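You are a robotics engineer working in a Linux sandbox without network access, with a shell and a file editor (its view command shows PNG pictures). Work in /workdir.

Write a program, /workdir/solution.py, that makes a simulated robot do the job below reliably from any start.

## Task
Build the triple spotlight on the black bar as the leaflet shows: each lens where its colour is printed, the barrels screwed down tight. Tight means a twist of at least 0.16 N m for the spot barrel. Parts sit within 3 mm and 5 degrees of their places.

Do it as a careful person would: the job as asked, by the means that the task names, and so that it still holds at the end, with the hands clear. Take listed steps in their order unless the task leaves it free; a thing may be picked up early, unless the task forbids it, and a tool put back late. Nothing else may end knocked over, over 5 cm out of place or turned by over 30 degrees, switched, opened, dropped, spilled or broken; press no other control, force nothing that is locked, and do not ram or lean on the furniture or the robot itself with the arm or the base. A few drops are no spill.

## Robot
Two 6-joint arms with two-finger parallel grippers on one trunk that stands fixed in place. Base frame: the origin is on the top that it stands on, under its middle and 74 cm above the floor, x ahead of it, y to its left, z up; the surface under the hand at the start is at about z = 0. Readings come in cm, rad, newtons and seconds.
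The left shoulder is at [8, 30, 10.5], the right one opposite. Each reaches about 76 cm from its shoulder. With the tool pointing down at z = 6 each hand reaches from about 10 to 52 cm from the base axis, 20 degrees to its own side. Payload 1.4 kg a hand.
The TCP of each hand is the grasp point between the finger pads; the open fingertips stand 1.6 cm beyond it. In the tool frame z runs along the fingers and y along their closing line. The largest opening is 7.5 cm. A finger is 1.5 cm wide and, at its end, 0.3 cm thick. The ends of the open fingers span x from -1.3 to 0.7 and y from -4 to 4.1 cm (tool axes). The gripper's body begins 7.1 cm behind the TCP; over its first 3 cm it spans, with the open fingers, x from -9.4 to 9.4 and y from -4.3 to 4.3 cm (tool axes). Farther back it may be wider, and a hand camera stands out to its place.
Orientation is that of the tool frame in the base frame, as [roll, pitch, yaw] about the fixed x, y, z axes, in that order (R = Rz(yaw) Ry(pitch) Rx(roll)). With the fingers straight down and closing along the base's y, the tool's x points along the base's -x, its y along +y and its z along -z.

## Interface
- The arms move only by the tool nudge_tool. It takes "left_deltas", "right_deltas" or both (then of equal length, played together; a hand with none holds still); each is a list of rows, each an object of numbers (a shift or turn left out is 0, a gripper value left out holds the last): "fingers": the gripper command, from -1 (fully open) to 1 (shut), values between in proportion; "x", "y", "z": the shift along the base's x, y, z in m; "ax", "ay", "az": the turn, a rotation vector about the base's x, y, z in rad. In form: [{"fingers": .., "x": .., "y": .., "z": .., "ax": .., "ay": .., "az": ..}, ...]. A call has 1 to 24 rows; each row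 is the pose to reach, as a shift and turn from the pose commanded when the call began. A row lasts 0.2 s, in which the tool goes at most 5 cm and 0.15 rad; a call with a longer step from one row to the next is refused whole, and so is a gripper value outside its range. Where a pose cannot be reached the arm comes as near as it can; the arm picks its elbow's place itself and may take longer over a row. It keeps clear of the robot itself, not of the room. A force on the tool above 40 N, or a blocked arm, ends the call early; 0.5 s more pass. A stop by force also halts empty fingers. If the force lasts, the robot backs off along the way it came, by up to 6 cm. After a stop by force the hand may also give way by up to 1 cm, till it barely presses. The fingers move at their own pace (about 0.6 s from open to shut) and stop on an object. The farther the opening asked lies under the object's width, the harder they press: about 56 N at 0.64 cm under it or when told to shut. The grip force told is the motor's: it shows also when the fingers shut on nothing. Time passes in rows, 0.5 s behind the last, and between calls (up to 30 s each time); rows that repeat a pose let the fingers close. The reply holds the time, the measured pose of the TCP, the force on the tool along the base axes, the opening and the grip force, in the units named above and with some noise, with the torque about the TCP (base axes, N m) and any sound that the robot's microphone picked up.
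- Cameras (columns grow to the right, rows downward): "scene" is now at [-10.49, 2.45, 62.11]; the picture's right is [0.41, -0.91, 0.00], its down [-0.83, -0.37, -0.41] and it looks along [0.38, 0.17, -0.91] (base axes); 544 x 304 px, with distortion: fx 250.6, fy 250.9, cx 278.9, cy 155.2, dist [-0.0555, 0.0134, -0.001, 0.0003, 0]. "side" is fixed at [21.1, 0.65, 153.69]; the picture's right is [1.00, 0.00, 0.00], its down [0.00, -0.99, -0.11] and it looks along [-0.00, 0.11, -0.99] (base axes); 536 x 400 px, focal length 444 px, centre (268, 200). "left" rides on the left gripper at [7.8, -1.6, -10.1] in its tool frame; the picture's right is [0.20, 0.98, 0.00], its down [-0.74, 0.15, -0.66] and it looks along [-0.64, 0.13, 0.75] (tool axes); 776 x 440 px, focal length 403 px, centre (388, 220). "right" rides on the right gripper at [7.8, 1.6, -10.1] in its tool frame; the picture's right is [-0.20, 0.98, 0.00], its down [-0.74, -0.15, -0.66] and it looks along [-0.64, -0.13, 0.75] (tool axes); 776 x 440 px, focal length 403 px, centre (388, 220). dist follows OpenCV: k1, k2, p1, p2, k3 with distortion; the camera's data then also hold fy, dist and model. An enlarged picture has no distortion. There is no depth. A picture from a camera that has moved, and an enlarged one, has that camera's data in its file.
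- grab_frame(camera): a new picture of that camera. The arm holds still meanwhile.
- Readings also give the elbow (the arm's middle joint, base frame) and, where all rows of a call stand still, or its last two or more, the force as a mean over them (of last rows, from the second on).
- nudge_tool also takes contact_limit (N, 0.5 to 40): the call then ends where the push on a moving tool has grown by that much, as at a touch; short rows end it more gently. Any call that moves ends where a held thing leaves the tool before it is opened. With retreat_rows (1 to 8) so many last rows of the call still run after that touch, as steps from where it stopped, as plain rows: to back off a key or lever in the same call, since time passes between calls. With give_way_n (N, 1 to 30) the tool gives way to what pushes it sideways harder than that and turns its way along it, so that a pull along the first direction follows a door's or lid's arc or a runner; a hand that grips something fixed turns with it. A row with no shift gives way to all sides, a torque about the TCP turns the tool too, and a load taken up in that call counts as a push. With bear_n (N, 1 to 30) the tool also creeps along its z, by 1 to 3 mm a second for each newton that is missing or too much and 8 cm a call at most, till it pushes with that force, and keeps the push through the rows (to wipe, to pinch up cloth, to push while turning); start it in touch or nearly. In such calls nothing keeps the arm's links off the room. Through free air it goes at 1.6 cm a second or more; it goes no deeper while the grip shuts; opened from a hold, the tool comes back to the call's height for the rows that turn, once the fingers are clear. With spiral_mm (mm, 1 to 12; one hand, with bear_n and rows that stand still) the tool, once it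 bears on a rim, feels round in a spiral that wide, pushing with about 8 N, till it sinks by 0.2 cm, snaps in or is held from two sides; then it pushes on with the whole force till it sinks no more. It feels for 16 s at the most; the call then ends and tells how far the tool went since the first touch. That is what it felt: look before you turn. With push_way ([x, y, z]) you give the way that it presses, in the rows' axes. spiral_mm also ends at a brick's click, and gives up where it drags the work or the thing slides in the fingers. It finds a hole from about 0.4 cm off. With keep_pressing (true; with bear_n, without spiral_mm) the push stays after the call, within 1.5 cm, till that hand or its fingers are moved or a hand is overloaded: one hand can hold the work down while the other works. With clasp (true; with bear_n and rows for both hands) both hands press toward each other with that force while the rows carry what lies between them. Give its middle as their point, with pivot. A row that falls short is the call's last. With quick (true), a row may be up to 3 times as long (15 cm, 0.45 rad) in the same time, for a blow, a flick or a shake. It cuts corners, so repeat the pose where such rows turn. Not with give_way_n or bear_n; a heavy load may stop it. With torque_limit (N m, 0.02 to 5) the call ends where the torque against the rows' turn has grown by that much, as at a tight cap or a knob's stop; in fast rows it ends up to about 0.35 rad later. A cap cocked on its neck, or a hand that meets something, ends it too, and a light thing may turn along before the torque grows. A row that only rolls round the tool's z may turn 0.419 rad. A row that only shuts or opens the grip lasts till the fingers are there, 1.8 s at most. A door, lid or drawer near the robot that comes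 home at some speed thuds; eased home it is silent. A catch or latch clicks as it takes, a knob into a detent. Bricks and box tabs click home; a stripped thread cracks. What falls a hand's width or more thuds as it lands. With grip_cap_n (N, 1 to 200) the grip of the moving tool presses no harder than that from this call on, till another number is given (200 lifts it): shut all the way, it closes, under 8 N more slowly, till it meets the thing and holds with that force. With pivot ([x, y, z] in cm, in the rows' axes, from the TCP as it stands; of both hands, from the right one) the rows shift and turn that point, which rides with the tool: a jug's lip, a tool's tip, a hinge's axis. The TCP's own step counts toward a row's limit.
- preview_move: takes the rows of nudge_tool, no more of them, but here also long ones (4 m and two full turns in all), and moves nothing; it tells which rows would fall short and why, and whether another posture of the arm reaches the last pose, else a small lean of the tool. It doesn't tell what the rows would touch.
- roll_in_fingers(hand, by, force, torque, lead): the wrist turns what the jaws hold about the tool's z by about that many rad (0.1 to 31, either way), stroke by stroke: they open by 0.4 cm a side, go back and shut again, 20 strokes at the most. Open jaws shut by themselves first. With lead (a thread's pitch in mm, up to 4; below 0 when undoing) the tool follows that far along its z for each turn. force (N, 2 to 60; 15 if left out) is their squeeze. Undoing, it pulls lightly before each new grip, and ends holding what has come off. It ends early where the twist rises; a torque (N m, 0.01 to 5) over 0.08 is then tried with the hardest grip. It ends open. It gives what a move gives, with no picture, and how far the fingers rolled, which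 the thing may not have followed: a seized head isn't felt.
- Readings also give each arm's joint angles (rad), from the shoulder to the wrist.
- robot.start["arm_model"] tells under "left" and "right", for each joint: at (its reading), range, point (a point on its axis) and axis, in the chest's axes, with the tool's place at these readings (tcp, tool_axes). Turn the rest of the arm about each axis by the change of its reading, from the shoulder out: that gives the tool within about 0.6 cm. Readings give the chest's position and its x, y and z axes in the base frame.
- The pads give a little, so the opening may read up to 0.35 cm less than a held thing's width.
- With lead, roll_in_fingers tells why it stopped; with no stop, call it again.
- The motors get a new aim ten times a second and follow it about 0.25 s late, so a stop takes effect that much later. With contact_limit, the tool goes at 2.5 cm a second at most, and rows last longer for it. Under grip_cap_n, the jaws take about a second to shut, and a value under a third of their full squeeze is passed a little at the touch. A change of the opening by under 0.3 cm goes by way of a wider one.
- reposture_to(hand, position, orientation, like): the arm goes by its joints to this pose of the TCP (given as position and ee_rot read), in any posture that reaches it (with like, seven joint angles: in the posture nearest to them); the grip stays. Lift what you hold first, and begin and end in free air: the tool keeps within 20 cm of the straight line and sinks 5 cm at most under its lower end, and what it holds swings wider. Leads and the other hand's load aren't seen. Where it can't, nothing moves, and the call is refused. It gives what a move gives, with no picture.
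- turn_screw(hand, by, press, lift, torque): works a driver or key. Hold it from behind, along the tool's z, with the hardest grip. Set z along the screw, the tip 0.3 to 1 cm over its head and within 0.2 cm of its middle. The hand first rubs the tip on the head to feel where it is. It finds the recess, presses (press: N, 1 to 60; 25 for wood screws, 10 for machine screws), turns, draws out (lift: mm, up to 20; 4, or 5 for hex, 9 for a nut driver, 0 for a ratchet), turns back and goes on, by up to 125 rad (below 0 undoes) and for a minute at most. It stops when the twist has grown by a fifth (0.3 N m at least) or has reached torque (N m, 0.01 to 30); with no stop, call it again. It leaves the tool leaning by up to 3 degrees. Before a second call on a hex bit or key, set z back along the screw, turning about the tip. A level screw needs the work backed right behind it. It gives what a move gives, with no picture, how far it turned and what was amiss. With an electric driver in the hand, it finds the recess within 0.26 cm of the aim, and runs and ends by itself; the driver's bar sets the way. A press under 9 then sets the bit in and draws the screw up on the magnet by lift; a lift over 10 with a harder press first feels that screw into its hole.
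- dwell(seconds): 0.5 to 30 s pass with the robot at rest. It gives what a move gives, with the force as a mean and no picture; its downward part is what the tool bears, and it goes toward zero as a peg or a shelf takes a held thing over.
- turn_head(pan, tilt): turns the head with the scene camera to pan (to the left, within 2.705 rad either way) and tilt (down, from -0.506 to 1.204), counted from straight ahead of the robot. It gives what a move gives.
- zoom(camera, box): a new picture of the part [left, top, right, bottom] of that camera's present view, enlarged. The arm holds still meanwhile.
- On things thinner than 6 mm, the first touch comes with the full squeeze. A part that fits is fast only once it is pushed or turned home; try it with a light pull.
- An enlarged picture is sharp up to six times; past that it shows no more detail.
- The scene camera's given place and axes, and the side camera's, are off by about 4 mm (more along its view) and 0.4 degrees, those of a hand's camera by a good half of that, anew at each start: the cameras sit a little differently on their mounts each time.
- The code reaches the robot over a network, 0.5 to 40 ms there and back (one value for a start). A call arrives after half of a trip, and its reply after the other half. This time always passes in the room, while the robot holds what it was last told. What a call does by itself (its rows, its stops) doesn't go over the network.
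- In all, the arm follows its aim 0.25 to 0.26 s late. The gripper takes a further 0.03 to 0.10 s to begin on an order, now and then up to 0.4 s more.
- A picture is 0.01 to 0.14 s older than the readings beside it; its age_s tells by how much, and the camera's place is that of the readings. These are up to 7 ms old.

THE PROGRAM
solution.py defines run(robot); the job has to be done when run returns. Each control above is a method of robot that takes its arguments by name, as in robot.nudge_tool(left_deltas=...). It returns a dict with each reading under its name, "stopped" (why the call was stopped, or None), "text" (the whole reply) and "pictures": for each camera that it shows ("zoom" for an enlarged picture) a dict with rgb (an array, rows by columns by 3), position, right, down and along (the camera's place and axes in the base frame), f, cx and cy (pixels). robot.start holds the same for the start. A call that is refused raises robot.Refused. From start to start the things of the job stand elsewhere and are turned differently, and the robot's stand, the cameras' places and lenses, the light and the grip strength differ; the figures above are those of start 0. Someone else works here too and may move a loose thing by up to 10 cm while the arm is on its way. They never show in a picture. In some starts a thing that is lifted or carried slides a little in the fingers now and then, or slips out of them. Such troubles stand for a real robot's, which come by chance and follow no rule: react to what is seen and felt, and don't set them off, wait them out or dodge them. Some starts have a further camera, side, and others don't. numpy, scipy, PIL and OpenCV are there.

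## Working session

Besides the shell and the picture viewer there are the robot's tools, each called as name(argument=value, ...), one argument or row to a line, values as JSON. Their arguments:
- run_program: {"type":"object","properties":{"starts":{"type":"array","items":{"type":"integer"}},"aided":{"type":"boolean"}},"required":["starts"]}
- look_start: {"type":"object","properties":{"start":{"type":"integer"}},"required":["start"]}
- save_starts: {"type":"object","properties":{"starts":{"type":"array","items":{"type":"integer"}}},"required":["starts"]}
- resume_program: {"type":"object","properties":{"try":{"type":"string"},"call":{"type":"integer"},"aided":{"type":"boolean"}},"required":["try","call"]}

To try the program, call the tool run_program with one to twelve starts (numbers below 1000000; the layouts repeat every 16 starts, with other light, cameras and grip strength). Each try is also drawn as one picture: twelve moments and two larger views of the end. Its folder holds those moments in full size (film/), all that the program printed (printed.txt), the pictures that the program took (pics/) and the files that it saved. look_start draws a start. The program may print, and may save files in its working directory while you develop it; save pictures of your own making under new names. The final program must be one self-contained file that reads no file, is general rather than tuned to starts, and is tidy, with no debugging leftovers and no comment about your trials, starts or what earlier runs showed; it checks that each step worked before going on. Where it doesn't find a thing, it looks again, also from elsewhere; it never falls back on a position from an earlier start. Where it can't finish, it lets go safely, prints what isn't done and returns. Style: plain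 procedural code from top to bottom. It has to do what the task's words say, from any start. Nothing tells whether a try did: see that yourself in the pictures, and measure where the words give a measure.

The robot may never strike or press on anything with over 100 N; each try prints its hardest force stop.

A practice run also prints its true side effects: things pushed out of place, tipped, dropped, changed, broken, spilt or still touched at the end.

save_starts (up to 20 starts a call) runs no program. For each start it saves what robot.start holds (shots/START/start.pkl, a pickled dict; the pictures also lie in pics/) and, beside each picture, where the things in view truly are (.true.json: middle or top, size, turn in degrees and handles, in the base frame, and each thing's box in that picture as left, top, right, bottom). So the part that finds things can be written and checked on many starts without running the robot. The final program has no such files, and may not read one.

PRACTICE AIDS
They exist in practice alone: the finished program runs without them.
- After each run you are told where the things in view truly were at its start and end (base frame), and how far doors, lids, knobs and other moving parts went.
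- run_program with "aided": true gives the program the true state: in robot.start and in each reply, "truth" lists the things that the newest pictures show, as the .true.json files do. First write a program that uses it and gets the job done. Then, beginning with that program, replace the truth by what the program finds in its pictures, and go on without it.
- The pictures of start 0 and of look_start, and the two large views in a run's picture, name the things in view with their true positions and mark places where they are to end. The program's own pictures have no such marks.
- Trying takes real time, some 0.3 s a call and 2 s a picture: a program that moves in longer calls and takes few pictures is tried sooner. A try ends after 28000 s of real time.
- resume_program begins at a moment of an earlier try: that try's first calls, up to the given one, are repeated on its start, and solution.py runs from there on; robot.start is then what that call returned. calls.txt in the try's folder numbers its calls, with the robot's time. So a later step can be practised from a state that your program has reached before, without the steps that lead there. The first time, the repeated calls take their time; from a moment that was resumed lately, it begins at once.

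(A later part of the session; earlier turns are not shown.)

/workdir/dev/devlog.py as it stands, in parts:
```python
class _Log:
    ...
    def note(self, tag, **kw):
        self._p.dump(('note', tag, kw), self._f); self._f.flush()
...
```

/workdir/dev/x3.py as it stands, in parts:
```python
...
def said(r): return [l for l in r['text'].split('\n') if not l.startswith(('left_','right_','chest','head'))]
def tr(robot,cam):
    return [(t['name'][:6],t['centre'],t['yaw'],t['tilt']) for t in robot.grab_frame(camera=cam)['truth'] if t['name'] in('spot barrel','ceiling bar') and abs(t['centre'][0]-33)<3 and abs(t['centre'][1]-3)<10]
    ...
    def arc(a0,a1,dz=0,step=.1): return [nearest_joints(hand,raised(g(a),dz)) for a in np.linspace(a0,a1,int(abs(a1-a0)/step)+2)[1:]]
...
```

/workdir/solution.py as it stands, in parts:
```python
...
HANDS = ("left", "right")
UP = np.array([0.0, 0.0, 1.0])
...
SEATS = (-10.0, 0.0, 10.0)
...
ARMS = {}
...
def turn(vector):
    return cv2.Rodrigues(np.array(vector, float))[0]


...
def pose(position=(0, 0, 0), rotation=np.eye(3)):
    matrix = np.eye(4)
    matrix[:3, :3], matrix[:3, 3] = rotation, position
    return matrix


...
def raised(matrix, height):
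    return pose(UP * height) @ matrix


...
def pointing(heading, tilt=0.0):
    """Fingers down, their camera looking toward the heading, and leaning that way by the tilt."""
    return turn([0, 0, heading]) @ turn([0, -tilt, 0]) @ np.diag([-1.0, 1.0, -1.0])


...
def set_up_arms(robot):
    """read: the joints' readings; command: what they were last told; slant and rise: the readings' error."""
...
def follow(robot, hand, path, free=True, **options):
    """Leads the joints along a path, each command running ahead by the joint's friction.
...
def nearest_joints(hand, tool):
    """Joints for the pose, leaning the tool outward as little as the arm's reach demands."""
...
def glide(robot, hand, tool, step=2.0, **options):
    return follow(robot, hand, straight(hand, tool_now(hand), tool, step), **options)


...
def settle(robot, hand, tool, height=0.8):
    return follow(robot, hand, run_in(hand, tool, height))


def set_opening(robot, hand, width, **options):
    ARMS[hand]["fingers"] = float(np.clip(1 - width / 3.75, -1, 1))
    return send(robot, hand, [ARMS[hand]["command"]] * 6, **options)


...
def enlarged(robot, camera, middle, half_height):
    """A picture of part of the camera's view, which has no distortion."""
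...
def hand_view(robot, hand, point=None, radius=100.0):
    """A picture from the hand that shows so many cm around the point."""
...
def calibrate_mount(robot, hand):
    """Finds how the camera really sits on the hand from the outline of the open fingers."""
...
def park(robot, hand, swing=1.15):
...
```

```bash
cd /workdir && cat dev/devlog.py dev/x3.py dev/vis.py mont.py && tail -30 runs/015_start9/printed.txt && tail -5 runs/015_start9/calls.txt
```

```text
class _Log:
    def __init__(self, robot):
        import pickle
        self._r = robot; self.start = robot.start; self.Refused = robot.Refused
        self._f = open('log.pkl', 'wb'); self._p = pickle; self._n = 0
        self._put('start', {}, robot.start)
    def _put(self, name, kw, r):
        q = dict(r)
        if 'pictures' in q:
            q['pictures'] = {k: dict(v, rgb=cv2.imencode('.jpg', v['rgb'][:, :, ::-1], [cv2.IMWRITE_JPEG_QUALITY, 97, cv2.IMWRITE_JPEG_SAMPLING_FACTOR, cv2.IMWRITE_JPEG_SAMPLING_FACTOR_444])[1]) for k, v in q['pictures'].items()}
        self._p.dump((name, kw, q), self._f); self._f.flush()
    def note(self, tag, **kw):
        self._p.dump(('note', tag, kw), self._f); self._f.flush()
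    def __getattr__(self, name):
        fn = getattr(self._r, name)
        def call(**kw):
            r = fn(**kw); self._n += 1; self._put(name, kw, r); return r
        return call
def bias(h): return np.r_[np.degrees(ARMS[h]['slant']),ARMS[h]['rise']*10].round(1)
NAMES={'heat sink':'sink','led module':'led','reflector cup':'cup','spot barrel':'barrel'}
def truth_world(T):
    w=dict(loose=[],bar=None,stacks=[[],[],[]],backdrop=[])
    for t in T:
        P=upright([*t['centre'][:2],0],np.radians(t.get('yaw',0)))
        if t['name']=='ceiling bar': w['bar']=P
        elif t['name'] in NAMES or t['name'].endswith('lens'): w['loose'].append(dict(kind=NAMES.get(t['name'],'lens'),colour=t['name'].split()[0],pose=P))
    return w
CNT=[0]
def draw(view,items,tag,blockers=()):
    im=view['rgb'][:,:,::-1].copy()
    for (group,P,bl),col in zip(items,((0,0,255),(0,255,0),(255,0,255))):
        for q in project(view,visible_edges(view,group,P,bl)[:,:3]): cv2.circle(im,(int(q[0]*16-8),int(q[1]*16-8)),20,col,-1,cv2.LINE_AA,4)
    CNT[0]+=1; cv2.imwrite('o%03d_%s.jpg'%(CNT[0],tag),im)
def one(kind): return [(kind,np.eye(4))]
def pv(T): return np.r_[T[:3,3]*10,np.degrees(turn_vector(T))].round(2)
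def sight(robot,hand,thing,reach,spread,tag):
    kind=thing['kind']; P=thing['pose']
    view=hand_view(robot,hand,P[:3,3]+UP*(extent(kind)[1]*.6),2.8+reach+(1.5 if kind=='barrel' else 0))
    P=search_shift(view,visible_edges(view,one(kind),P),reach,min(reach,1.5))@P
    P,c=fit_edges(view,one(kind),P,spread); P=search_yaw(view,kind,P)
    P,c=fit_edges(view,one(kind),P,spread,reach=.12); draw(view,[(one(kind),P,())],tag)
    print(tag,'conf %.2f'%c,'change',pv(inverse(thing['pose'])@P))
    thing['pose']=level(hand,view,P); print('   bias',bias(hand))
def pick(robot,world,hand,thing,heading,tilt):
    kind=thing['kind']; arm=ARMS[hand]
    G=lambda: grasp_pose(kind,thing['pose'][:3,3],heading,tilt)
    arm['fingers']=1-open_width(kind)/3.75
    travel(robot,hand,G(),7)
    for t in truth_world(robot.grab_frame(camera=hand)['truth'])['loose']+truth_world(robot.grab_frame(camera='scene')['truth'])['loose']:
        if t['kind']==kind and min(np.linalg.norm((t['pose']-o['pose'])[:2,3]) for o in world['loose'])>2 and np.linalg.norm((t['pose']-thing['pose'])[:2,3])<11 and np.linalg.norm((t['pose']-world['bar'])[:2,3])>11:
            print('MOVED',pv(t['pose']),pv(thing['pose'])); thing['pose']=t['pose']; return False
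    sight(robot,hand,thing,2.5,(2,.06,1),'far')
    settle(robot,hand,raised(G(),extent(kind)[1]-PARTS[kind]['tip']+.5)); sight(robot,hand,thing,.6,(1,.02,.1),'near')
    for i in range(3):
        settle(robot,hand,G()); sight(robot,hand,thing,.4,(1,.01,.05),'at'); e=(tool_now(hand)-G())[:3,3]; print('   miss',(e*10).round(2),pv(inverse(G())@tool_now(hand)))
        if np.linalg.norm(e[:2])<.2 and abs(e[2])<.1: break
    r=set_opening(robot,hand,0,grip_cap_n=25); print('grip',r[hand+'_grip_width'],r[hand+'_gripper_force'])
    arm['held']=dict(kind=kind,pose=inverse(tool_now(hand))@thing['pose']); world['loose']=[t for t in world['loose'] if t is not thing]; return True
def stack_group(world):
    return [('bar',np.eye(4))]+[(k,pose((x,0,PARTS[k]['seat']))) for x,s in zip(SEATS,world['stacks']) for k in s]
def look_pair(robot,world,hand,seat,radius,tag,reach=0):
    arm=ARMS[hand]; held=arm['held']; kind=held['kind']; S=carry(world['bar'],(SEATS[seat],0,PARTS[kind]['seat']+PARTS[kind]['depth']))
    view=hand_view(robot,hand,(S+carry(tool_now(hand)@held['pose'],(0,0,extent(kind)[1])))/2,radius)
    H0=view['tool']@held['pose']
    H=search_shift(view,visible_edges(view,one(kind),H0),.3,.3)@H0
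    H,c=fit_edges(view,one(kind),H,(.3,.02,.05),reach=.15); bl=[(kind,H)]
    B=world['bar']; g=stack_group(world)
    if reach:
        E=visible_edges(view,g,B,bl); B=search_shift(view,E[np.linalg.norm(E[:,:2]-S[:2],axis=1)<5.5],reach,1.8)@B
        B=search_turn(view,visible_edges(view,g,B,bl),carry(B,(SEATS[seat],0,S[2]-1)),.09)@B
    B,cb=fit_edges(view,g,B,(2,.05,.08) if reach else (.5,.01,.01),bl,reach=.4 if reach else .25)
    draw(view,[(one(kind),H,()),(g,B,bl)],tag)
    print(tag,'conf %.2f %.2f'%(c,cb),'inhand',pv(inverse(H0)@H),'bar',pv(inverse(world['bar'])@B))
    held['pose']=inverse(view['tool'])@H; world['bar']=level(hand,view,B,yaw_of(world['bar']))
    e=inverse(seat_pose(world,hand,seat))@tool_now(hand)@held['pose']; print('   rel',pv(e),'bias',bias(hand)); return e
def seat_pose(world,hand,seat):
    held=ARMS[hand]['held']; S=world['bar']@pose((SEATS[seat],0,PARTS[held['kind']]['seat']))
    yaw=yaw_of(inverse(S)@ARMS[hand]['goal']@held['pose'])
    if held['kind'] in('sink','led'): yaw=np.round(yaw/np.pi)*np.pi
    return S@upright((0,0,0),yaw)
def choose(world,hand,thing,seat):
    kind=thing['kind']; best=(np.inf,); pts=hand_points(open_width(kind)); c1=columns_of(world,thing); c2=columns_of(world,world['stacks'][seat])
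    S=world['bar']@pose((SEATS[seat],0,PARTS[kind]['seat'])); P=thing['pose'][:3,3]
    for tilt in (0,.1,.2,.3,.45,.6):
        for hd in bearing(hand,P)+np.arange(-1.8,1.81,.15):
            A=grasp_pose(kind,P,hd,tilt); a=strain(hand,A,pts,c1,2.5)+3*tilt
            if a>=best[0]: continue
            for y in ((0,np.pi) if kind in('sink','led') else np.arange(0,6.28,.3)):
                B=S@upright((0,0,0),y)@inverse(thing['pose'])@A; b=a+strain(hand,B,pts,c2,PARTS[kind]['depth']+1.5)+.1*abs(joints_for(hand,A)[5])
                if b<best[0]: b+=.1*abs(joints_for(hand,B)[5])
                if b<best[0]: best=(b,hd,tilt,B)
    return best
def place(robot,world,hand,seat,mode):
    arm=ARMS[hand]; held=arm['held']; kind=held['kind']; depth=PARTS[kind]['depth']
    goal=lambda: seat_pose(world,hand,seat)@inverse(held['pose'])
    travel(robot,hand,goal(),depth+4); look_pair(robot,world,hand,seat,100,'over',2.5)
    settle(robot,hand,raised(goal(),depth+.4)); look_pair(robot,world,hand,seat,4.5,'hover')
    for i in range(3):
        if mode=='spiral' or i:
            settle(robot,hand,raised(goal(),depth+.15)); look_pair(robot,world,hand,seat,4,'pre')
            r=send(robot,hand,[arm['command']]*4,bear_n=10,spiral_mm=3); print(r['time'],[l for l in r['text'].split('\n') if 'went' in l or 'stop' in l or 'sound' in l or 'hear' in l])
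            if not r['stopped']: arm['command']=nearest_joints(hand,raised(tool_now(hand),-1.2))
        else:
            r=follow(robot,hand,run_in(hand,raised(goal(),depth-.6),1.4),free=False)
        e=look_pair(robot,world,hand,seat,4,'peck'); print('   F',r[hand+'_force'],r['stopped'])
        if e[2,3]<depth-.25: break
        glide(robot,hand,raised(tool_now(hand),1.5),.5)
    r=follow(robot,hand,straight(hand,tool_now(hand),raised(tool_now(hand),-e[2,3]-1.0),.3),free=False); print([l for l in r['text'].split('\n') if 'sound' in l or 'hear' in l or 'click' in l],r[hand+'_force'])
    look_pair(robot,world,hand,seat,4,'home')
    follow(robot,hand,[arm['read']],free=False)
    set_opening(robot,hand,open_width(kind)); arm['held']=None; world['stacks'][seat].append(kind)
    glide(robot,hand,raised(tool_now(hand),4))
def said(r): return [l for l in r['text'].split('\n') if not l.startswith(('left_','right_','chest','head'))]
def tr(robot,cam):
    return [(t['name'][:6],t['centre'],t['yaw'],t['tilt']) for t in robot.grab_frame(camera=cam)['truth'] if t['name'] in('spot barrel','ceiling bar') and abs(t['centre'][0]-33)<3 and abs(t['centre'][1]-3)<10]
def world_now(robot):
    T={}
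    for cam in('scene','side'):
        for t in robot.grab_frame(camera=cam)['truth']: T[(t['name'],tuple(t['centre']))]=t
    w=truth_world(T.values())
    for k in PARTS:
        for t in list(w['loose']):
            p=carry(inverse(w['bar']),t['pose'][:3,3])
            for i,x in enumerate(SEATS):
                if t['kind']==k and np.hypot(p[0]-x,p[1])<1: w['stacks'][i].append(k); w['loose']=[o for o in w['loose'] if o is not t]
    return w
def place_barrel(robot,world,hand,seat):
    arm=ARMS[hand]; held=arm['held']; kind='barrel'; depth=6.6
    goal=lambda: seat_pose(world,hand,seat)@inverse(held['pose'])
    travel(robot,hand,goal()@pose((0,5,0)),depth+2); look_pair(robot,world,hand,seat,100,'over',2.5)
    settle(robot,hand,raised(goal(),depth+.5)); look_pair(robot,world,hand,seat,100,'hover')
    settle(robot,hand,raised(goal(),depth-1),1.6); look_pair(robot,world,hand,seat,100,'in')
    r=follow(robot,hand,straight(hand,tool_now(hand),raised(goal(),0.3),.4),free=False); look_pair(robot,world,hand,seat,100,'down'); print(r[hand+'_force'],said(r),tr(robot,'scene'),'call',robot._n)
    for i in range(4):
        r=robot.roll_in_fingers(hand=hand,by=4,force=15,torque=0.25,lead=1.5); take_readings(r); print(r[hand+'_position'],r[hand+'_force'],r[hand+'_wrist_torque'],said(r),tr(robot,'scene'),robot._n)
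    arm['command']=arm['read'].copy(); arm['fingers']=-1; arm['held']=None; world['stacks'][seat].append(kind)
    set_opening(robot,hand,7.5); glide(robot,hand,raised(tool_now(hand),5))
def run(robot):
    robot=_Log(robot); np.set_printoptions(precision=2,suppress=True,linewidth=200)
    robot.start=dict(robot.start); robot.start['pictures']={c:robot.grab_frame(camera=c)['pictures'][c] for c in('left','right','scene')}
    robot.start['arm_model']={h:dict(point=[[6,y,0],[8,y,0]]) for h,y in(('left',30),('right',-30))}
    set_up_arms(robot); park(robot,'left'); world=world_now(robot); print(world['stacks'])
    hand='right'; arm=ARMS[hand]; arm['fingers']=-1; set_opening(robot,hand,7.5); travel(robot,hand,pose((30,-30,14),pointing(0))); print(calibrate_mount(robot,hand))
    world=world_now(robot); print(world['stacks'])
    S=lambda: carry(world['bar'],(SEATS[0],0,2.8))
    b=bearing(hand,S()); g=lambda a: grasp_pose('barrel',S(),b+a,0.1)
    travel(robot,hand,g(0),5)
    def look(reach):
        view=hand_view(robot,hand); B=world['bar']; gr=stack_group(world); gr=[(k,raised(P,.4) if k=='barrel' else P) for k,P in gr]
        E=visible_edges(view,gr,B); B=search_shift(view,E[np.linalg.norm(E[:,:2]-S()[:2],axis=1)<5.5],reach,min(reach,1.8))@B
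        if reach>1: B=search_turn(view,visible_edges(view,gr,B),carry(B,(SEATS[0],0,9)),.12)@B
        B,c=fit_edges(view,gr,B,(2,.05,.08),reach=.4); draw(view,[(gr,B,())],'bar'); print('conf %.2f'%c,pv(inverse(world['bar'])@B)); world['bar']=level(hand,view,B,yaw_of(world['bar'])); print(bias(hand))
    look(2.5)
    def arc(a0,a1,dz=0,step=.1): return [nearest_joints(hand,raised(g(a),dz)) for a in np.linspace(a0,a1,int(abs(a1-a0)/step)+2)[1:]]
    glide(robot,hand,g(0),1); look(.6)
    follow(robot,hand,arc(0,.8)); look(.6)
    for k in range(7):
        settle(robot,hand,g(.8)); r=set_opening(robot,hand,0,grip_cap_n=25); print('stroke',k,r['right_grip_width'],tr(robot,'scene')[:2],robot._n)
        for a in np.arange(.8,-.7,-.4):
            r=follow(robot,hand,arc(a,a-.4,-.5),free=False); print('  ',round(a-.4,1),r['right_force'],r['right_wrist_torque'],((arm['command']-arm['read'])*1000).round(),((tool_now(hand)-g(a-.4))[:3,3]*10).round(1),said(r)[2:])
            if abs(arm['command']-arm['read'])[5]>.07: break
        follow(robot,hand,[arm['read']],free=False); set_opening(robot,hand,7.5); follow(robot,hand,arc(a-.4,.8))
    print(tr(robot,'scene'))
    park(robot,hand); robot.grab_frame(camera='scene')
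import numpy as np, json, cv2
from scipy.spatial.transform import Rotation as Rot
from scipy import ndimage as ndi
from scipy.optimize import least_squares
def load(f):
    f=f[:-4] if f.endswith('.png') else f
    p=json.load(open(f+'.json'))
    for k in ('position','right','down','along','dist'):
        if k in p: p[k]=np.array(p[k],float)
    p['rgb']=cv2.imread(f+'.png')[:,:,::-1].copy()
    return p
def axes(p): 
    R=np.array([p['right'],p['down'],p['along']]); u,s,v=np.linalg.svd(R); return u@v
def proj(p,P):
    d=(np.asarray(P,float)-p['position'])@axes(p).T
    x=d[...,0]/d[...,2]; y=d[...,1]/d[...,2]
    if 'dist' in p:
        k1,k2,p1,p2,k3=p['dist']; r2=x*x+y*y; k=1+r2*(k1+r2*(k2+r2*k3))
        x,y=x*k+2*p1*x*y+p2*(r2+2*x*x), y*k+p1*(r2+2*y*y)+2*p2*x*y
    return np.stack([p['cx']+p['f']*x,p['cy']+p.get('fy',p['f'])*y],-1)
def rect(p,c,z,half,res):
    g=np.arange(-half,half+1e-6,res)
    X,Y=np.meshgrid(-g,-g,indexing='ij')
    P=np.stack([c[0]+X,c[1]+Y,np.full(X.shape,z)],-1)
    uv=proj(p,P).astype(np.float32)-0.5
    return cv2.remap(p['rgb'],uv[...,0],uv[...,1],cv2.INTER_CUBIC)
import pickle
def readlog(f):
    out=[]
    with open(f,'rb') as fh:
        while True:
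            try: out.append(pickle.load(fh))
            except (EOFError,pickle.UnpicklingError): break
    return out
def pic(r,k=None):
    k=k or list(r['pictures'])[0]
    p=dict(r['pictures'][k]); p['rgb']=cv2.imdecode(p['rgb'],1)[:,:,::-1].copy(); return p
import sys,cv2,numpy as np,os
def mont(files,out,cols=3,w=None,label=True):
    ims=[cv2.imread(f) if isinstance(f,str) else f for f in files]
    if w: ims=[cv2.resize(i,(w,int(i.shape[0]*w/i.shape[1])),interpolation=cv2.INTER_AREA if w<i.shape[1] else cv2.INTER_CUBIC) for i in ims]
    H=max(i.shape[0] for i in ims); W=max(i.shape[1] for i in ims)
    rows=(len(ims)+cols-1)//cols
    M=np.zeros((rows*H,cols*W,3),np.uint8)
    for k,i in enumerate(ims):
        i=i.copy()
        if label and isinstance(files[k],str): cv2.putText(i,os.path.basename(files[k])[:-4],(3,14),0,0.5,(0,255,255),1)
        M[k//cols*H:k//cols*H+i.shape[0],k%cols*W:k%cols*W+i.shape[1]]=i
    cv2.imwrite(out,M)
if __name__=='__main__':
    mont(sys.argv[4:],sys.argv[1],int(sys.argv[2]),int(sys.argv[3]) or None)
   0.4 [-1.9, -3.2, 2.7] [-0.05, 0.37, 0.08] [ -6.  37. -10. -24.  17.  20.] [2.8 0.5 3.9] []
   0.0 [0.4, 0.6, 7.1] [-0.03, 0.19, 0.08] [ -9.  33.  32. -23.   8.  15.] [3.9 1.7 3.5] []
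   -0.4 [2.8, 2.5, 5.5] [-0.01, -0.13, 0.07] [-12. -13.  37.  21.   2.  20.] [4.2 1.5 3.8] []
   -0.8 [2.8, 2.9, 4.7] [-0.07, -0.05, 0.09] [-11. -16.  38.  24.  -0.  15.] [5.5 1.5 2.9] []
stroke 2 5.54 [('ceilin', [33.2, 6.1, 1.7], 90.0, 0), ('spot b', [33.3, -3.9, 6.3], 162.0, 0)] 40
   0.4 [-3.7, -2.1, 1.9] [-0.04, 0.19, 0.09] [ -6.  29.  -8. -23.  17.  25.] [3.4 0.8 1.6] []
   0.0 [0.6, 0.3, 7.9] [-0.02, 0.17, 0.06] [ -9.  33.  21. -13.   9.  19.] [3.7 1.5 0.8] []
   -0.4 [1.9, 3.3, 2.4] [0.0, -0.13, 0.1] [-10. -15.  30.  28.   4.  20.] [4.4 1.1 1.3] []
   -0.8 [3.8, 3.1, 3.7] [0.09, -0.13, 0.09] [-11. -20.  35.  27.  -2.  16.] [5.6 1.2 0.6] []
stroke 3 5.54 [('ceilin', [33.2, 6.1, 1.7], 90.0, 0), ('spot b', [33.3, -3.9, 6.3], 71.0, 0)] 50
   0.4 [-3.8, -2.8, 0.8] [0.02, 0.07, 0.06] [-10.  27.  -6. -26.   8.  20.] [3.1 0.7 1.5] []
   0.0 [-1.0, -0.4, 6.9] [-0.12, 0.02, 0.09] [-10.  31.  25. -14.   8.  20.] [4.1 2.1 1. ] []
   -0.4 [2.5, 3.5, 2.9] [0.01, -0.14, 0.1] [-12. -16.  32.  26.   2.  18.] [4.1 1.5 1.5] []
   -0.8 [3.0, 3.6, 3.4] [-0.05, -0.12, 0.08] [-11. -18.  33.  29.  -0.  16.] [5.4 1.5 0.9] []
stroke 4 5.54 [('ceilin', [33.2, 6.1, 1.7], 90.0, 0), ('spot b', [33.3, -3.9, 6.2], -21.0, 0)] 60
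   0.4 [-3.9, -2.4, 0.3] [0.07, 0.07, 0.1] [ -8.  29.  -8. -28.  12.  25.] [ 2.6 -0.1  1.7] []
   0.0 [0.4, 1.8, 6.4] [-0.1, 0.08, 0.06] [-10.  31.  25. -20.   8.  19.] [3.  1.2 1.2] []
   -0.4 [2.4, 3.4, 3.4] [-0.07, -0.17, 0.08] [-12. -16.  32.  23.   4.  20.] [3.4 1.2 1.6] []
   -0.8 [2.7, 3.5, 4.0] [-0.17, -0.03, 0.07] [-11. -16.  28.  32.   2.  23.] [4.8 1.1 0.4] []
stroke 5 5.54 [('ceilin', [33.2, 6.1, 1.7], 90.0, 0), ('spot b', [33.3, -3.9, 6.2], -111.0, 0)] 70
   0.4 [-5.5, -4.0, 2.1] [0.19, -0.03, 0.1] [ -8.  30.  -4. -31.  12.  18.] [2.5 0.2 3.1] []
   0.0 [0.6, 1.5, 8.7] [-0.13, 0.02, 0.08] [-10.  29.  33. -28.   8.  20.] [3.  1.1 2.5] []
   -0.4 [4.1, 5.0, 5.4] [-0.31, 0.03, 0.11] [-10. -13.  32.  25.   6.  20.] [4.  1.3 2.6] []
   -0.8 [2.8, 3.6, 3.8] [-0.19, -0.06, 0.07] [-11. -13.  29.  31.   2.  23.] [4.8 1.1 1.7] []
stroke 6 5.54 [('ceilin', [33.2, 6.1, 1.7], 90.0, 0), ('spot b', [33.3, -3.9, 6.1], 158.0, 0)] 80
   0.4 [-3.1, -3.0, 1.4] [0.07, -0.02, 0.07] [-10.  29.  -6. -26.  12.  22.] [2.7 1.2 2.1] []
   0.0 [0.8, 1.0, 8.3] [-0.16, -0.02, 0.04] [-10.  31.  26. -20.   6.  20.] [3.5 1.1 1.4] []
   -0.4 [3.9, 4.7, 4.8] [-0.28, -0.01, 0.09] [-10. -15.  32.  26.   6.  22.] [4.2 1.3 1.9] []
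   -0.8 [2.3, 2.9, 3.7] [-0.09, -0.13, 0.09] [-11. -16.  31.  31.   2.  20.] [5.2 1.6 1.1] []
[('ceilin', [33.2, 6.1, 1.7], 90.0, 0), ('spot b', [33.3, -3.9, 6.1], 67.0, 0)]
352 651.0 s nudge_tool
353 651.0 s grab_frame
354 656.6 s nudge_tool
355 661.0 s nudge_tool
356 661.0 s grab_frame
```

```bash
cd /workdir && cat dev/x2.py; ls shots/0 shots/0/pics; cat shots/0/pics/*scene*.true.json | head -c 2500
```

```text
NAMES={'heat sink':'sink','led module':'led','reflector cup':'cup','spot barrel':'barrel'}
def truth_world(T):
    w=dict(loose=[],bar=None,stacks=[[],[],[]],backdrop=[])
    for t in T:
        P=upright([*t['centre'][:2],0],np.radians(t['yaw']))
        if t['name']=='ceiling bar': w['bar']=P
        elif t['name'] in NAMES or t['name'].endswith('lens'): w['loose'].append(dict(kind=NAMES.get(t['name'],'lens'),colour=t['name'].split()[0],pose=P))
    return w
CNT=[0]
def draw(view,items,tag,blockers=()):
    im=view['rgb'][:,:,::-1].copy()
    for (group,P,bl),col in zip(items,((0,0,255),(0,255,0),(255,0,255))):
        for q in project(view,visible_edges(view,group,P,bl)[:,:3]): cv2.circle(im,(int(q[0]*16-8),int(q[1]*16-8)),20,col,-1,cv2.LINE_AA,4)
    CNT[0]+=1; cv2.imwrite('o%03d_%s.jpg'%(CNT[0],tag),im)
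def one(kind): return [(kind,np.eye(4))]
def pv(T): return np.r_[T[:3,3]*10,np.degrees(turn_vector(T))].round(2)
def sight(robot,hand,thing,reach,spread,tag):
    kind=thing['kind']; P=thing['pose']
    view=hand_view(robot,hand,P[:3,3]+UP*(extent(kind)[1]*.6),2.8+reach+(1.5 if kind=='barrel' else 0))
    P=search_shift(view,visible_edges(view,one(kind),P),reach,min(reach,1.5))@P
    P,c=fit_edges(view,one(kind),P,spread); P=search_yaw(view,kind,P)
    P,c=fit_edges(view,one(kind),P,spread,reach=.12); draw(view,[(one(kind),P,())],tag)
    print(tag,'conf %.2f'%c,'change',pv(inverse(thing['pose'])@P))
    thing['pose']=level(hand,view,P,0.0); print('   bias',(ARMS[hand]['bias']*1000).round())
def pick(robot,world,hand,thing,heading,tilt):
    kind=thing['kind']; arm=ARMS[hand]
    G=lambda: grasp_pose(kind,thing['pose'][:3,3],heading,tilt)
    arm['fingers']=1-open_width(kind)/3.75
    travel(robot,hand,G(),7)
    for t in truth_world(robot.grab_frame(camera=hand)['truth'])['loose']+truth_world(robot.grab_frame(camera='scene')['truth'])['loose']:
        if t['kind']==kind and min(np.linalg.norm((t['pose']-o['pose'])[:2,3]) for o in world['loose'])>2 and np.linalg.norm((t['pose']-thing['pose'])[:2,3])<11 and np.linalg.norm((t['pose']-world['bar'])[:2,3])>11:
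            print('MOVED',pv(t['pose']),pv(thing['pose'])); thing['pose']=t['pose']; return False
    sight(robot,hand,thing,2.5,(2,.06,1),'far')
    settle(robot,hand,raised(G(),extent(kind)[1]-PARTS[kind]['tip']+.5)); sight(robot,hand,thing,.6,(1,.02,.1),'near')
    for i in range(3):
        settle(robot,hand,G()); sight(robot,hand,thing,.4,(1,.01,.05),'at'); e=(tool_now(hand)-G())[:3,3]; print('   miss',(e*10).round(2),pv(inverse(G())@tool_now(hand)))
        if np.linalg.norm(e[:2])<.2 and abs(e[2])<.1: break
    r=set_opening(robot,hand,0,grip_cap_n=25); print('grip',r[hand+'_grip_width'],r[hand+'_gripper_force'])
    arm['held']=dict(kind=kind,pose=inverse(tool_now(hand))@thing['pose']); world['loose']=[t for t in world['loose'] if t is not thing]; return True
def stack_group(world):
    return [('bar',np.eye(4))]+[(k,pose((x,0,PARTS[k]['seat']))) for x,s in zip(SEATS,world['stacks']) for k in s]
def look_pair(robot,world,hand,seat,radius,tag,reach=0):
    arm=ARMS[hand]; held=arm['held']; kind=held['kind']; S=carry(world['bar'],(SEATS[seat],0,PARTS[kind]['seat']+PARTS[kind]['depth']))
    view=hand_view(robot,hand,(S+carry(tool_now(hand)@held['pose'],(0,0,extent(kind)[1])))/2,radius)
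    H0=view['tool']@held['pose']
    H=search_shift(view,visible_edges(view,one(kind),H0),.3,.3)@H0
    H,c=fit_edges(view,one(kind),H,(.3,.02,.05),reach=.15); bl=[(kind,H)]
    B=world['bar']; g=stack_group(world)
    if reach:
        E=visible_edges(view,g,B,bl); B=search_shift(view,E[np.linalg.norm(E[:,:2]-S[:2],axis=1)<5.5],reach,1.8)@B
        B=search_turn(view,visible_edges(view,g,B,bl),carry(B,(SEATS[seat],0,S[2]-1)),.09)@B
    B,cb=fit_edges(view,g,B,(2,.05,.08) if reach else (.5,.01,.01),bl,reach=.4 if reach else .25)
    draw(view,[(one(kind),H,()),(g,B,bl)],tag)
    print(tag,'conf %.2f %.2f'%(c,cb),'inhand',pv(inverse(H0)@H),'bar',pv(inverse(world['bar'])@B))
    held['pose']=inverse(view['tool'])@H; world['bar']=level(hand,view,B,0.0)
    e=inverse(seat_pose(world,hand,seat))@tool_now(hand)@held['pose']; print('   rel',pv(e),'bias',(arm['bias']*1000).round()); return e
def seat_pose(world,hand,seat):
    held=ARMS[hand]['held']; S=world['bar']@pose((SEATS[seat],0,PARTS[held['kind']]['seat']))
    yaw=yaw_of(inverse(S)@ARMS[hand]['goal']@held['pose'])
    if held['kind'] in('sink','led'): yaw=np.round(yaw/np.pi)*np.pi
    return S@upright((0,0,0),yaw)
def choose(world,hand,thing,seat):
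    kind=thing['kind']; best=(np.inf,); pts=hand_points(open_width(kind)); c1=columns_of(world,thing); c2=columns_of(world,world['stacks'][seat])
    S=world['bar']@pose((SEATS[seat],0,PARTS[kind]['seat'])); P=thing['pose'][:3,3]
    for tilt in (0,.1,.2,.3,.45,.6):
        for hd in bearing(hand,P)+np.arange(-1.8,1.81,.15):
            A=grasp_pose(kind,P,hd,tilt); a=strain(hand,A,pts,c1,2.5)+3*tilt
            if a>=best[0]: continue
            for y in ((0,np.pi) if kind in('sink','led') else np.arange(0,6.28,.3)):
                B=S@upright((0,0,0),y)@inverse(thing['pose'])@A; b=a+strain(hand,B,pts,c2,PARTS[kind]['depth']+1.5)+.1*abs(joints_for(hand,A)[5])
                if b<best[0]: b+=.1*abs(joints_for(hand,B)[5])
                if b<best[0]: best=(b,hd,tilt,B)
    return best
def place(robot,world,hand,seat,mode):
    arm=ARMS[hand]; held=arm['held']; kind=held['kind']; depth=PARTS[kind]['depth']
    goal=lambda: seat_pose(world,hand,seat)@inverse(held['pose'])
    travel(robot,hand,goal(),depth+4); look_pair(robot,world,hand,seat,100,'over',2.5)
    settle(robot,hand,raised(goal(),depth+.4)); look_pair(robot,world,hand,seat,4.5,'hover')
    for i in range(3):
        if mode=='spiral' or i:
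            settle(robot,hand,raised(goal(),depth+.15)); look_pair(robot,world,hand,seat,4,'pre')
            r=send(robot,hand,[arm['command']]*4,bear_n=10,spiral_mm=3); print(r['time'],[l for l in r['text'].split('\n') if 'went' in l or 'stop' in l or 'sound' in l or 'hear' in l])
            if not r['stopped']: arm['command']=nearest_joints(hand,raised(tool_now(hand),-1.2))-arm['bias']
        else:
            r=follow(robot,hand,run_in(hand,raised(goal(),depth-.6),1.4),free=False)
        e=look_pair(robot,world,hand,seat,4,'peck'); print('   F',r[hand+'_force'],r['stopped'])
        if e[2,3]<depth-.25: break
        glide(robot,hand,raised(tool_now(hand),1.5),.5)
    r=follow(robot,hand,straight(hand,tool_now(hand),raised(tool_now(hand),-e[2,3]-1.0),.3),free=False); print([l for l in r['text'].split('\n') if 'sound' in l or 'hear' in l or 'click' in l],r[hand+'_force'])
    look_pair(robot,world,hand,seat,4,'home')
    follow(robot,hand,[arm['read']+arm['bias']],free=False)
    set_opening(robot,hand,open_width(kind)); arm['held']=None; world['stacks'][seat].append(kind)
    glide(robot,hand,raised(tool_now(hand),4))
def said(r): return [l for l in r['text'].split('\n') if not l.startswith(('left_','right_','chest','head'))]
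def tr(robot,cam):
    return [(t['name'][:6],t['centre'],t['yaw'],t['tilt']) for t in robot.grab_frame(camera=cam)['truth'] if t['name'] in('spot barrel','ceiling bar') and abs(t['centre'][0]-33)<3 and abs(t['centre'][1]-3)<10]
def world_now(robot):
    T={}
    for cam in('scene','side'):
        for t in robot.grab_frame(camera=cam)['truth']: T[(t['name'],tuple(t['centre']))]=t
    w=truth_world(T.values())
    for k in PARTS:
        for t in list(w['loose']):
            p=carry(inverse(w['bar']),t['pose'][:3,3])
            for i,x in enumerate(SEATS):
                if t['kind']==k and np.hypot(p[0]-x,p[1])<1: w['stacks'][i].append(k); w['loose']=[o for o in w['loose'] if o is not t]
    return w
def place_barrel(robot,world,hand,seat):
    arm=ARMS[hand]; held=arm['held']; kind='barrel'; depth=6.6
    goal=lambda: seat_pose(world,hand,seat)@inverse(held['pose'])
    travel(robot,hand,goal()@pose((0,5,0)),depth+2); look_pair(robot,world,hand,seat,100,'over',2.5)
    settle(robot,hand,raised(goal(),depth+.5)); look_pair(robot,world,hand,seat,100,'hover')
    settle(robot,hand,raised(goal(),depth-1),1.6); look_pair(robot,world,hand,seat,100,'in')
    r=follow(robot,hand,straight(hand,tool_now(hand),raised(goal(),0.3),.4),free=False); look_pair(robot,world,hand,seat,100,'down'); print(r[hand+'_force'],said(r),tr(robot,'scene'),'call',robot._n)
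    for i in range(4):
        r=robot.roll_in_fingers(hand=hand,by=4,force=15,torque=0.25,lead=1.5); take_readings(r); print(r[hand+'_position'],r[hand+'_force'],r[hand+'_wrist_torque'],said(r),tr(robot,'scene'),robot._n)
    arm['command']=arm['read'].copy(); arm['fingers']=-1; arm['held']=None; world['stacks'][seat].append(kind)
    set_opening(robot,hand,7.5); glide(robot,hand,raised(tool_now(hand),5))
def run(robot):
    robot=_Log(robot); np.set_printoptions(precision=2,suppress=True,linewidth=200)
    robot.start=dict(robot.start); robot.start['pictures']={c:robot.grab_frame(camera=c)['pictures'][c] for c in('left','right','scene')}
    robot.start['arm_model']={h:dict(point=[[6,y,0],[8,y,0]]) for h,y in(('left',30),('right',-30))}
    set_up_arms(robot); park(robot,'left'); world=world_now(robot); print(world['stacks'])
    hand='right'; travel(robot,hand,pose((30,-30,14),pointing(0))); print(calibrate_mount(robot,hand))
    for kind in('lens','barrel'):
      for seat in range(2):
        while True:
          opts=[(choose(world,hand,t,seat),t) for t in world['loose'] if t['kind']==kind and t['pose'][0,3]<43]
          (cost,hd,tilt,B),thing=min([o for o in opts if len(o[0])>1] or [((np.inf,0,0,0),None)],key=lambda o:o[0][0])
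          print('=====',kind,seat,cost,hd,tilt,'call',robot._n)
          if thing is None or pick(robot,world,hand,thing,hd,tilt): break
        if thing is None: continue
        ARMS[hand]['goal']=B
        place(robot,world,hand,seat,'peck') if kind=='lens' else place_barrel(robot,world,hand,seat)
    park(robot,hand); robot.grab_frame(camera='scene')
shots/0:
pics
start.pkl

shots/0/pics:
000_left.json
000_left.png
000_left.true.json
000_right.json
000_right.png
000_right.true.json
000_scene.json
000_scene.png
000_scene.true.json
000_side.json
000_side.png
000_side.true.json
{"time_s": 0.0, "things": [{"name": "ceiling bar", "centre": [19.3, 4.7, 1.7], "size": [31.0, 8.5, 3.4], "yaw": -72.0, "tilt": 0, "foot_top_z": [0.0, 3.4], "box": [257, 131, 377, 173]}, {"name": "heat sink", "centre": [21.3, 26.6, 1.8], "size": [4.2, 4.2, 3.6], "yaw": 123.0, "tilt": 0, "foot_top_z": [0.0, 3.6], "box": [240, 109, 254, 125]}, {"name": "led module", "centre": [38.0, 10.1, 0.6], "size": [4.0, 4.0, 1.2], "yaw": 9.0, "tilt": 0, "foot_top_z": [0.0, 1.2], "box": [314, 89, 328, 101]}, {"name": "reflector cup", "centre": [16.0, 60.3, 1.2], "size": [4.4, 4.4, 2.3], "yaw": 44.0, "tilt": 0, "foot_top_z": [0.0, 2.3], "box": [133, 86, 150, 102]}, {"name": "amber lens", "centre": [33.3, 2.7, 0.6], "size": [4.4, 4.4, 1.2], "yaw": 124.0, "tilt": 0, "foot_top_z": [0.0, 1.2], "box": [332, 107, 348, 121]}, {"name": "heat sink", "centre": [15.4, 44.1, 1.8], "size": [4.2, 4.2, 3.6], "yaw": 149.0, "tilt": 0, "foot_top_z": [0.0, 3.6], "box": [176, 104, 189, 120]}, {"name": "led module", "centre": [38.4, 33.1, 0.6], "size": [4.0, 4.0, 1.2], "yaw": 156.0, "tilt": 0, "foot_top_z": [0.0, 1.2], "box": [248, 65, 260, 76]}, {"name": "reflector cup", "centre": [32.0, 58.9, 1.2], "size": [4.4, 4.4, 2.3], "yaw":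 44.0, "tilt": 0, "foot_top_z": [0.0, 2.3], "box": [166, 52, 182, 65]}, {"name": "white lens", "centre": [33.1, -32.8, 0.6], "size": [4.4, 4.4, 1.2], "yaw": 10.0, "tilt": 0, "foot_top_z": [0.0, 1.2], "box": [454, 152, 472, 168]}, {"name": "heat sink", "centre": [32.2, 48.1, 1.8], "size": [4.2, 4.2, 3.6], "yaw": -61.0, "tilt": 0, "foot_top_z": [0.0, 3.6]}, {"name": "led module", "centre": [46.6, 54.0, 0.6], "size": [4.0, 4.0, 1.2], "yaw": 130.0, "tilt": 0, "foot_top_z": [0.0, 1.2]}, {"name": "reflector cup", "centre": [40.0, 23.6, 1.2], "size": [4.4, 4.4, 2.3], "yaw": 110.0, "tilt": 0, "foot_top_z": [0.0, 2.3], "box": [275, 66, 290, 81]}, {"name": "blue lens", "centre": [39.0, -18.4, 0.6], "size": [4.4, 4.4, 1.2], "yaw": -171.0, "tilt": 0, "foot_top_z": [0.0, 1.2], "box": [407, 117, 424, 131]}, {"name": "spot barrel", "centre": [4.8, -12.8, 3.5], "size": [5.6, 5.6, 7.0], "yaw": -66.0, "tilt": 0, "foot_top_z": [0.0, 7.0], "box": [352, 212, 385, 241]}, {"name": "spot barrel", "centre": [16.8, -20.5, 3.5], "size": [5.6, 5.6, 7.0], "yaw": -125.0, "tilt": 0, "foot_top_z": [0.0, 7.0], "box": [394, 177, 431, 208]}, {"name": "spot barrel", "centre": [43.1, -2.9, 3.5], "size": [5.6, 5.6, 7.0], "yaw": -85.0, "tilt": 0, "foot_top_z": [0.0, 7.0], "box": [357, 74, 385, 105]}]}
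```

```bash
cd /workdir && python3 - <<'E'
s=open('dev/x3.py').read()
i=s.index("    for k in range(7):")
s=s[:i]+'''    for k in range(8):
        settle(robot,hand,g(.8)); r=set_opening(robot,hand,0,grip_cap_n=25); print('stroke',k,r['right_grip_width'],tr(robot,'scene')[:2],robot._n)
        hit=False
        for a in np.arange(.8,-.7,-.2):
            r=follow(robot,hand,arc(a,a-.2,-.5),free=False); lagz=(arm['command']-arm['read'])[5]
            if lagz>.028 or a<-.5: print('  ',round(a-.2,1),r['right_wrist_torque'],round(lagz*1000),said(r)[2:],tr(robot,'scene')[:2] if lagz>.035 else '')
            if lagz>.07: hit=True; break
        follow(robot,hand,[arm['read']],free=False); set_opening(robot,hand,7.5); follow(robot,hand,arc(a-.2,.8))
        if hit: break
    print(tr(robot,'scene'))
    park(robot,hand); robot.grab_frame(camera='scene')
'''
s=s.replace("raised(P,.4) if k=='barrel'","raised(P,.2) if k=='barrel'").replace("(SEATS[0],0,2.8)","(SEATS[0],0,2.6)")
open('dev/x4.py','w').write(s)
E
cat src/*.py dev/devlog.py dev/x4.py > solution.py
```

```text
(no output)
```

resume_program(
  try="015_start9",
  call=356,
  aided=true,
)

```text
start 9: the program ran to its end; ended at 808 s after 91 calls; force stops 0; side effects: none; picture: runs/016_start9/film.png
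truly, at the start (base frame, cm): ceiling bar middle [33.2, 6.1, 1.7], turned 90.0 degrees; heat sink middle [13.3, 10.8, 1.8], turned -142.0 degrees; led module middle [42.4, 35.0, 0.6], turned -67.0 degrees; reflector cup middle [19.3, 19.5, 1.2], turned 18.0 degrees; amber lens middle [43.7, -11.9, 0.6], turned -137.0 degrees; heat sink middle [19.4, 52.1, 1.8], turned 160.0 degrees; led module middle [34.3, 46.4, 0.6], turned 169.0 degrees; reflector cup middle [19.3, 33.3, 1.2], turned -142.0 degrees; white lens middle [39.3, -46.7, 0.6], turned -99.0 degrees; heat sink middle [22.4, 7.5, 1.8], turned 4.0 degrees; led module middle [51.2, 41.2, 0.6], turned -107.0 degrees; reflector cup middle [63.0, 32.1, 1.2], turned 144.0 degrees; blue lens middle [20.9, -16.8, 0.6], turned 111.0 degrees; spot barrel middle [10.6, -4.4, 3.5], turned 28.0 degrees; spot barrel middle [44.6, -36.3, 3.5], turned -141.0 degrees; spot barrel middle [20.6, -41.0, 3.5], turned -60.0 degrees
truly, at the end (base frame, cm): ceiling bar middle [33.2, 6.1, 1.7], turned 90.0 degrees; heat sink middle [33.2, 6.1, 4.2], turned -90.0 degrees; amber lens middle [43.7, -11.9, 0.6], turned -137.0 degrees; heat sink middle [33.2, 16.1, 4.2], turned 90.0 degrees; led module middle [33.2, 6.1, 5.8], turned 89.0 degrees; reflector cup middle [33.2, 6.2, 7.1], turned -63.0 degrees; white lens middle [33.3, 6.4, 8.6], turned -21.0 degrees; led module middle [33.2, 16.1, 5.8], turned 90.0 degrees; reflector cup middle [63.0, 32.1, 1.2], turned 144.0 degrees; blue lens middle [33.3, -4.0, 8.4], turned 19.0 degrees; spot barrel middle [33.3, -3.9, 5.9], turned -16.0 degrees; spot barrel middle [44.6, -36.3, 3.5], turned -141.0 degrees; spot barrel middle [20.6, -41.0, 3.5], turned -60.0 degrees; strip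 pack middle [21.5, 78.5, 0.8], turned 3.0 degrees; brown mailer right inner wall middle [21.2, 91.5, 0.2], turned to 0.0 degrees (shut 90.0, open 0.0)
truly, parts that move: brown mailer right inner wall turns from 90 (shut) to 0 (open) degrees: 0 at the start, 0 to 0 on the way, 0 at the end
[['lens', 'barrel'], ['sink', 'led', 'cup', 'lens'], ['sink', 'led']]
True
[['lens', 'barrel'], ['sink', 'led', 'cup', 'lens'], ['sink', 'led']]
conf 0.72 [-13.39  -4.46  -2.34   1.91   1.48  -4.4 ]
[-0.3 -2.4  4.4 -0.3]
conf 0.68 [ 0.8   0.04 -0.4   0.73  0.26 -0.12]
[-0.6 -3.1  4.5 -0.3]
conf 0.53 [-2.73  4.6   1.03  0.08  0.14  0.66]
[-0.6 -3.2  3.9 -1.6]
stroke 0 5.54 [('ceilin', [33.2, 6.1, 1.7], 90.0, 0), ('spot b', [33.3, -3.9, 6.1], 67.0, 0)] 19
   -0.8 [-0.23, 0.07, 0.1] 19 [] 
stroke 1 5.54 [('ceilin', [33.2, 6.1, 1.7], 90.0, 0), ('spot b', [33.3, -3.9, 6.1], -25.0, 0)] 33
   -0.8 [-0.3, 0.09, 0.09] 17 [] 
stroke 2 5.54 [('ceilin', [33.2, 6.1, 1.7], 90.0, 0), ('spot b', [33.3, -3.9, 6.0], -116.0, 0)] 47
   -0.8 [-0.21, 0.0, 0.06] 19 [] 
stroke 3 5.51 [('ceilin', [33.2, 6.1, 1.7], 90.0, 0), ('spot b', [33.3, -3.9, 6.0], 152.0, 0)] 61
   -0.8 [-0.3, 0.17, 0.05] 13 [] 
stroke 4 5.51 [('ceilin', [33.2, 6.1, 1.7], 90.0, 0), ('spot b', [33.3, -3.9, 5.9], 59.0, 0)] 75
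   -0.2 [-0.18, -0.02, 0.18] 34 [] 
   -0.4 [-0.4, 0.04, 0.31] 41 [] [('ceilin', [33.2, 6.1, 1.7], 90.0, 0), ('spot b', [33.3, -3.9, 5.9], -8.0, 0)]
   -0.6 [-0.01, -0.05, 0.78] 83 [] [('ceilin', [33.2, 6.1, 1.7], 90.0, 0), ('spot b', [33.3, -3.9, 5.9], -17.0, 0)]
[('ceilin', [33.2, 6.1, 1.7], 90.0, 0), ('spot b', [33.3, -3.9, 5.9], -16.0, 0)]
```

```bash
cd /workdir && ls shots/*/pics/000_side.png && python3 mont.py /tmp/m.png 3 536 $(ls shots/*/pics/000_side.png | head -9)
```

```text
shots/0/pics/000_side.png
shots/1/pics/000_side.png
shots/10/pics/000_side.png
shots/11/pics/000_side.png
shots/12/pics/000_side.png
shots/13/pics/000_side.png
shots/14/pics/000_side.png
shots/15/pics/000_side.png
shots/2/pics/000_side.png
shots/3/pics/000_side.png
shots/4/pics/000_side.png
shots/5/pics/000_side.png
shots/6/pics/000_side.png
shots/7/pics/000_side.png
shots/8/pics/000_side.png
shots/9/pics/000_side.png
```

View /tmp/m.png

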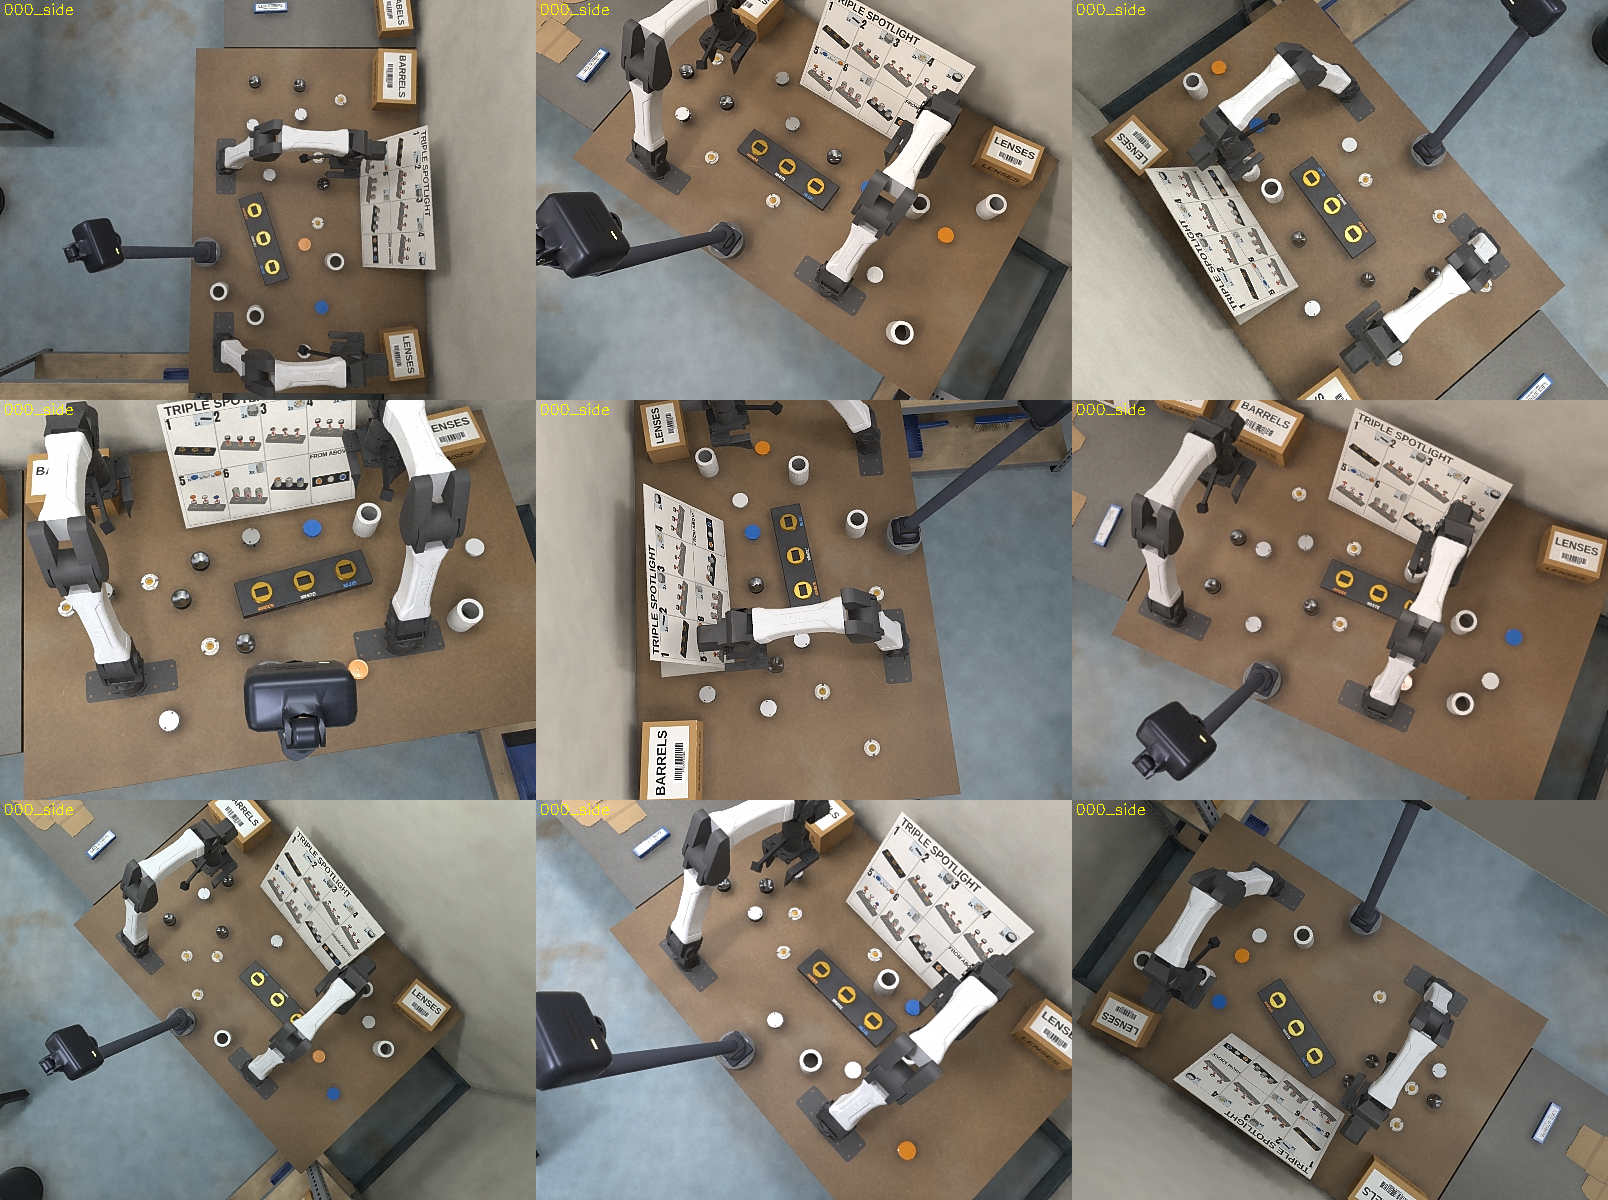

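```bash
cd /workdir && cat > dev/x5.py <<'E'
def run(robot):
    robot=_Log(robot); np.set_printoptions(precision=2,suppress=True,linewidth=200)
    set_up_arms(robot)
    for hand in HANDS:
        side=np.sign(ARMS[hand]['shoulder'][1])
        at=lambda sw,r,z,t=0: pose(ARMS[hand]['shoulder']*[1,1,0]+turn([0,0,side*sw])@[r,0,0]+UP*z,pointing(side*sw,t))
        glide(robot,hand,at(0,22,17),3)
        ok=calibrate_mount(robot,hand)
        follow(robot,hand,[nearest_joints(hand,at(a,22,17)) for a in np.linspace(0,1.1,12)])
        glide(robot,hand,at(1.1,20,24,-.0),3)
        v=hand_view(robot,hand); robot.note('view',hand=hand,pose=v['pose'],tool=v['tool'],width=v['width'])
        glide(robot,hand,at(1.45,22,18),3)
        print(ok,ARMS[hand]['read'])
    lens=robot.start['pictures']['scene']
    for pan in (-1.2,-.6,0,.6,1.2):
        r=robot.turn_head(pan=pan,tilt=1.01)
        if pan==0: print(list(r.get('pictures',{})))
        for dep in (-.31,0,.31):
            enlarged(robot,'scene',np.array([lens['cx'],lens['cy']+lens['f']*np.tan(dep)]),lens['f']*.2)
E
cat src/*.py dev/devlog.py dev/x5.py > solution.py
```

```text
(no output)
```

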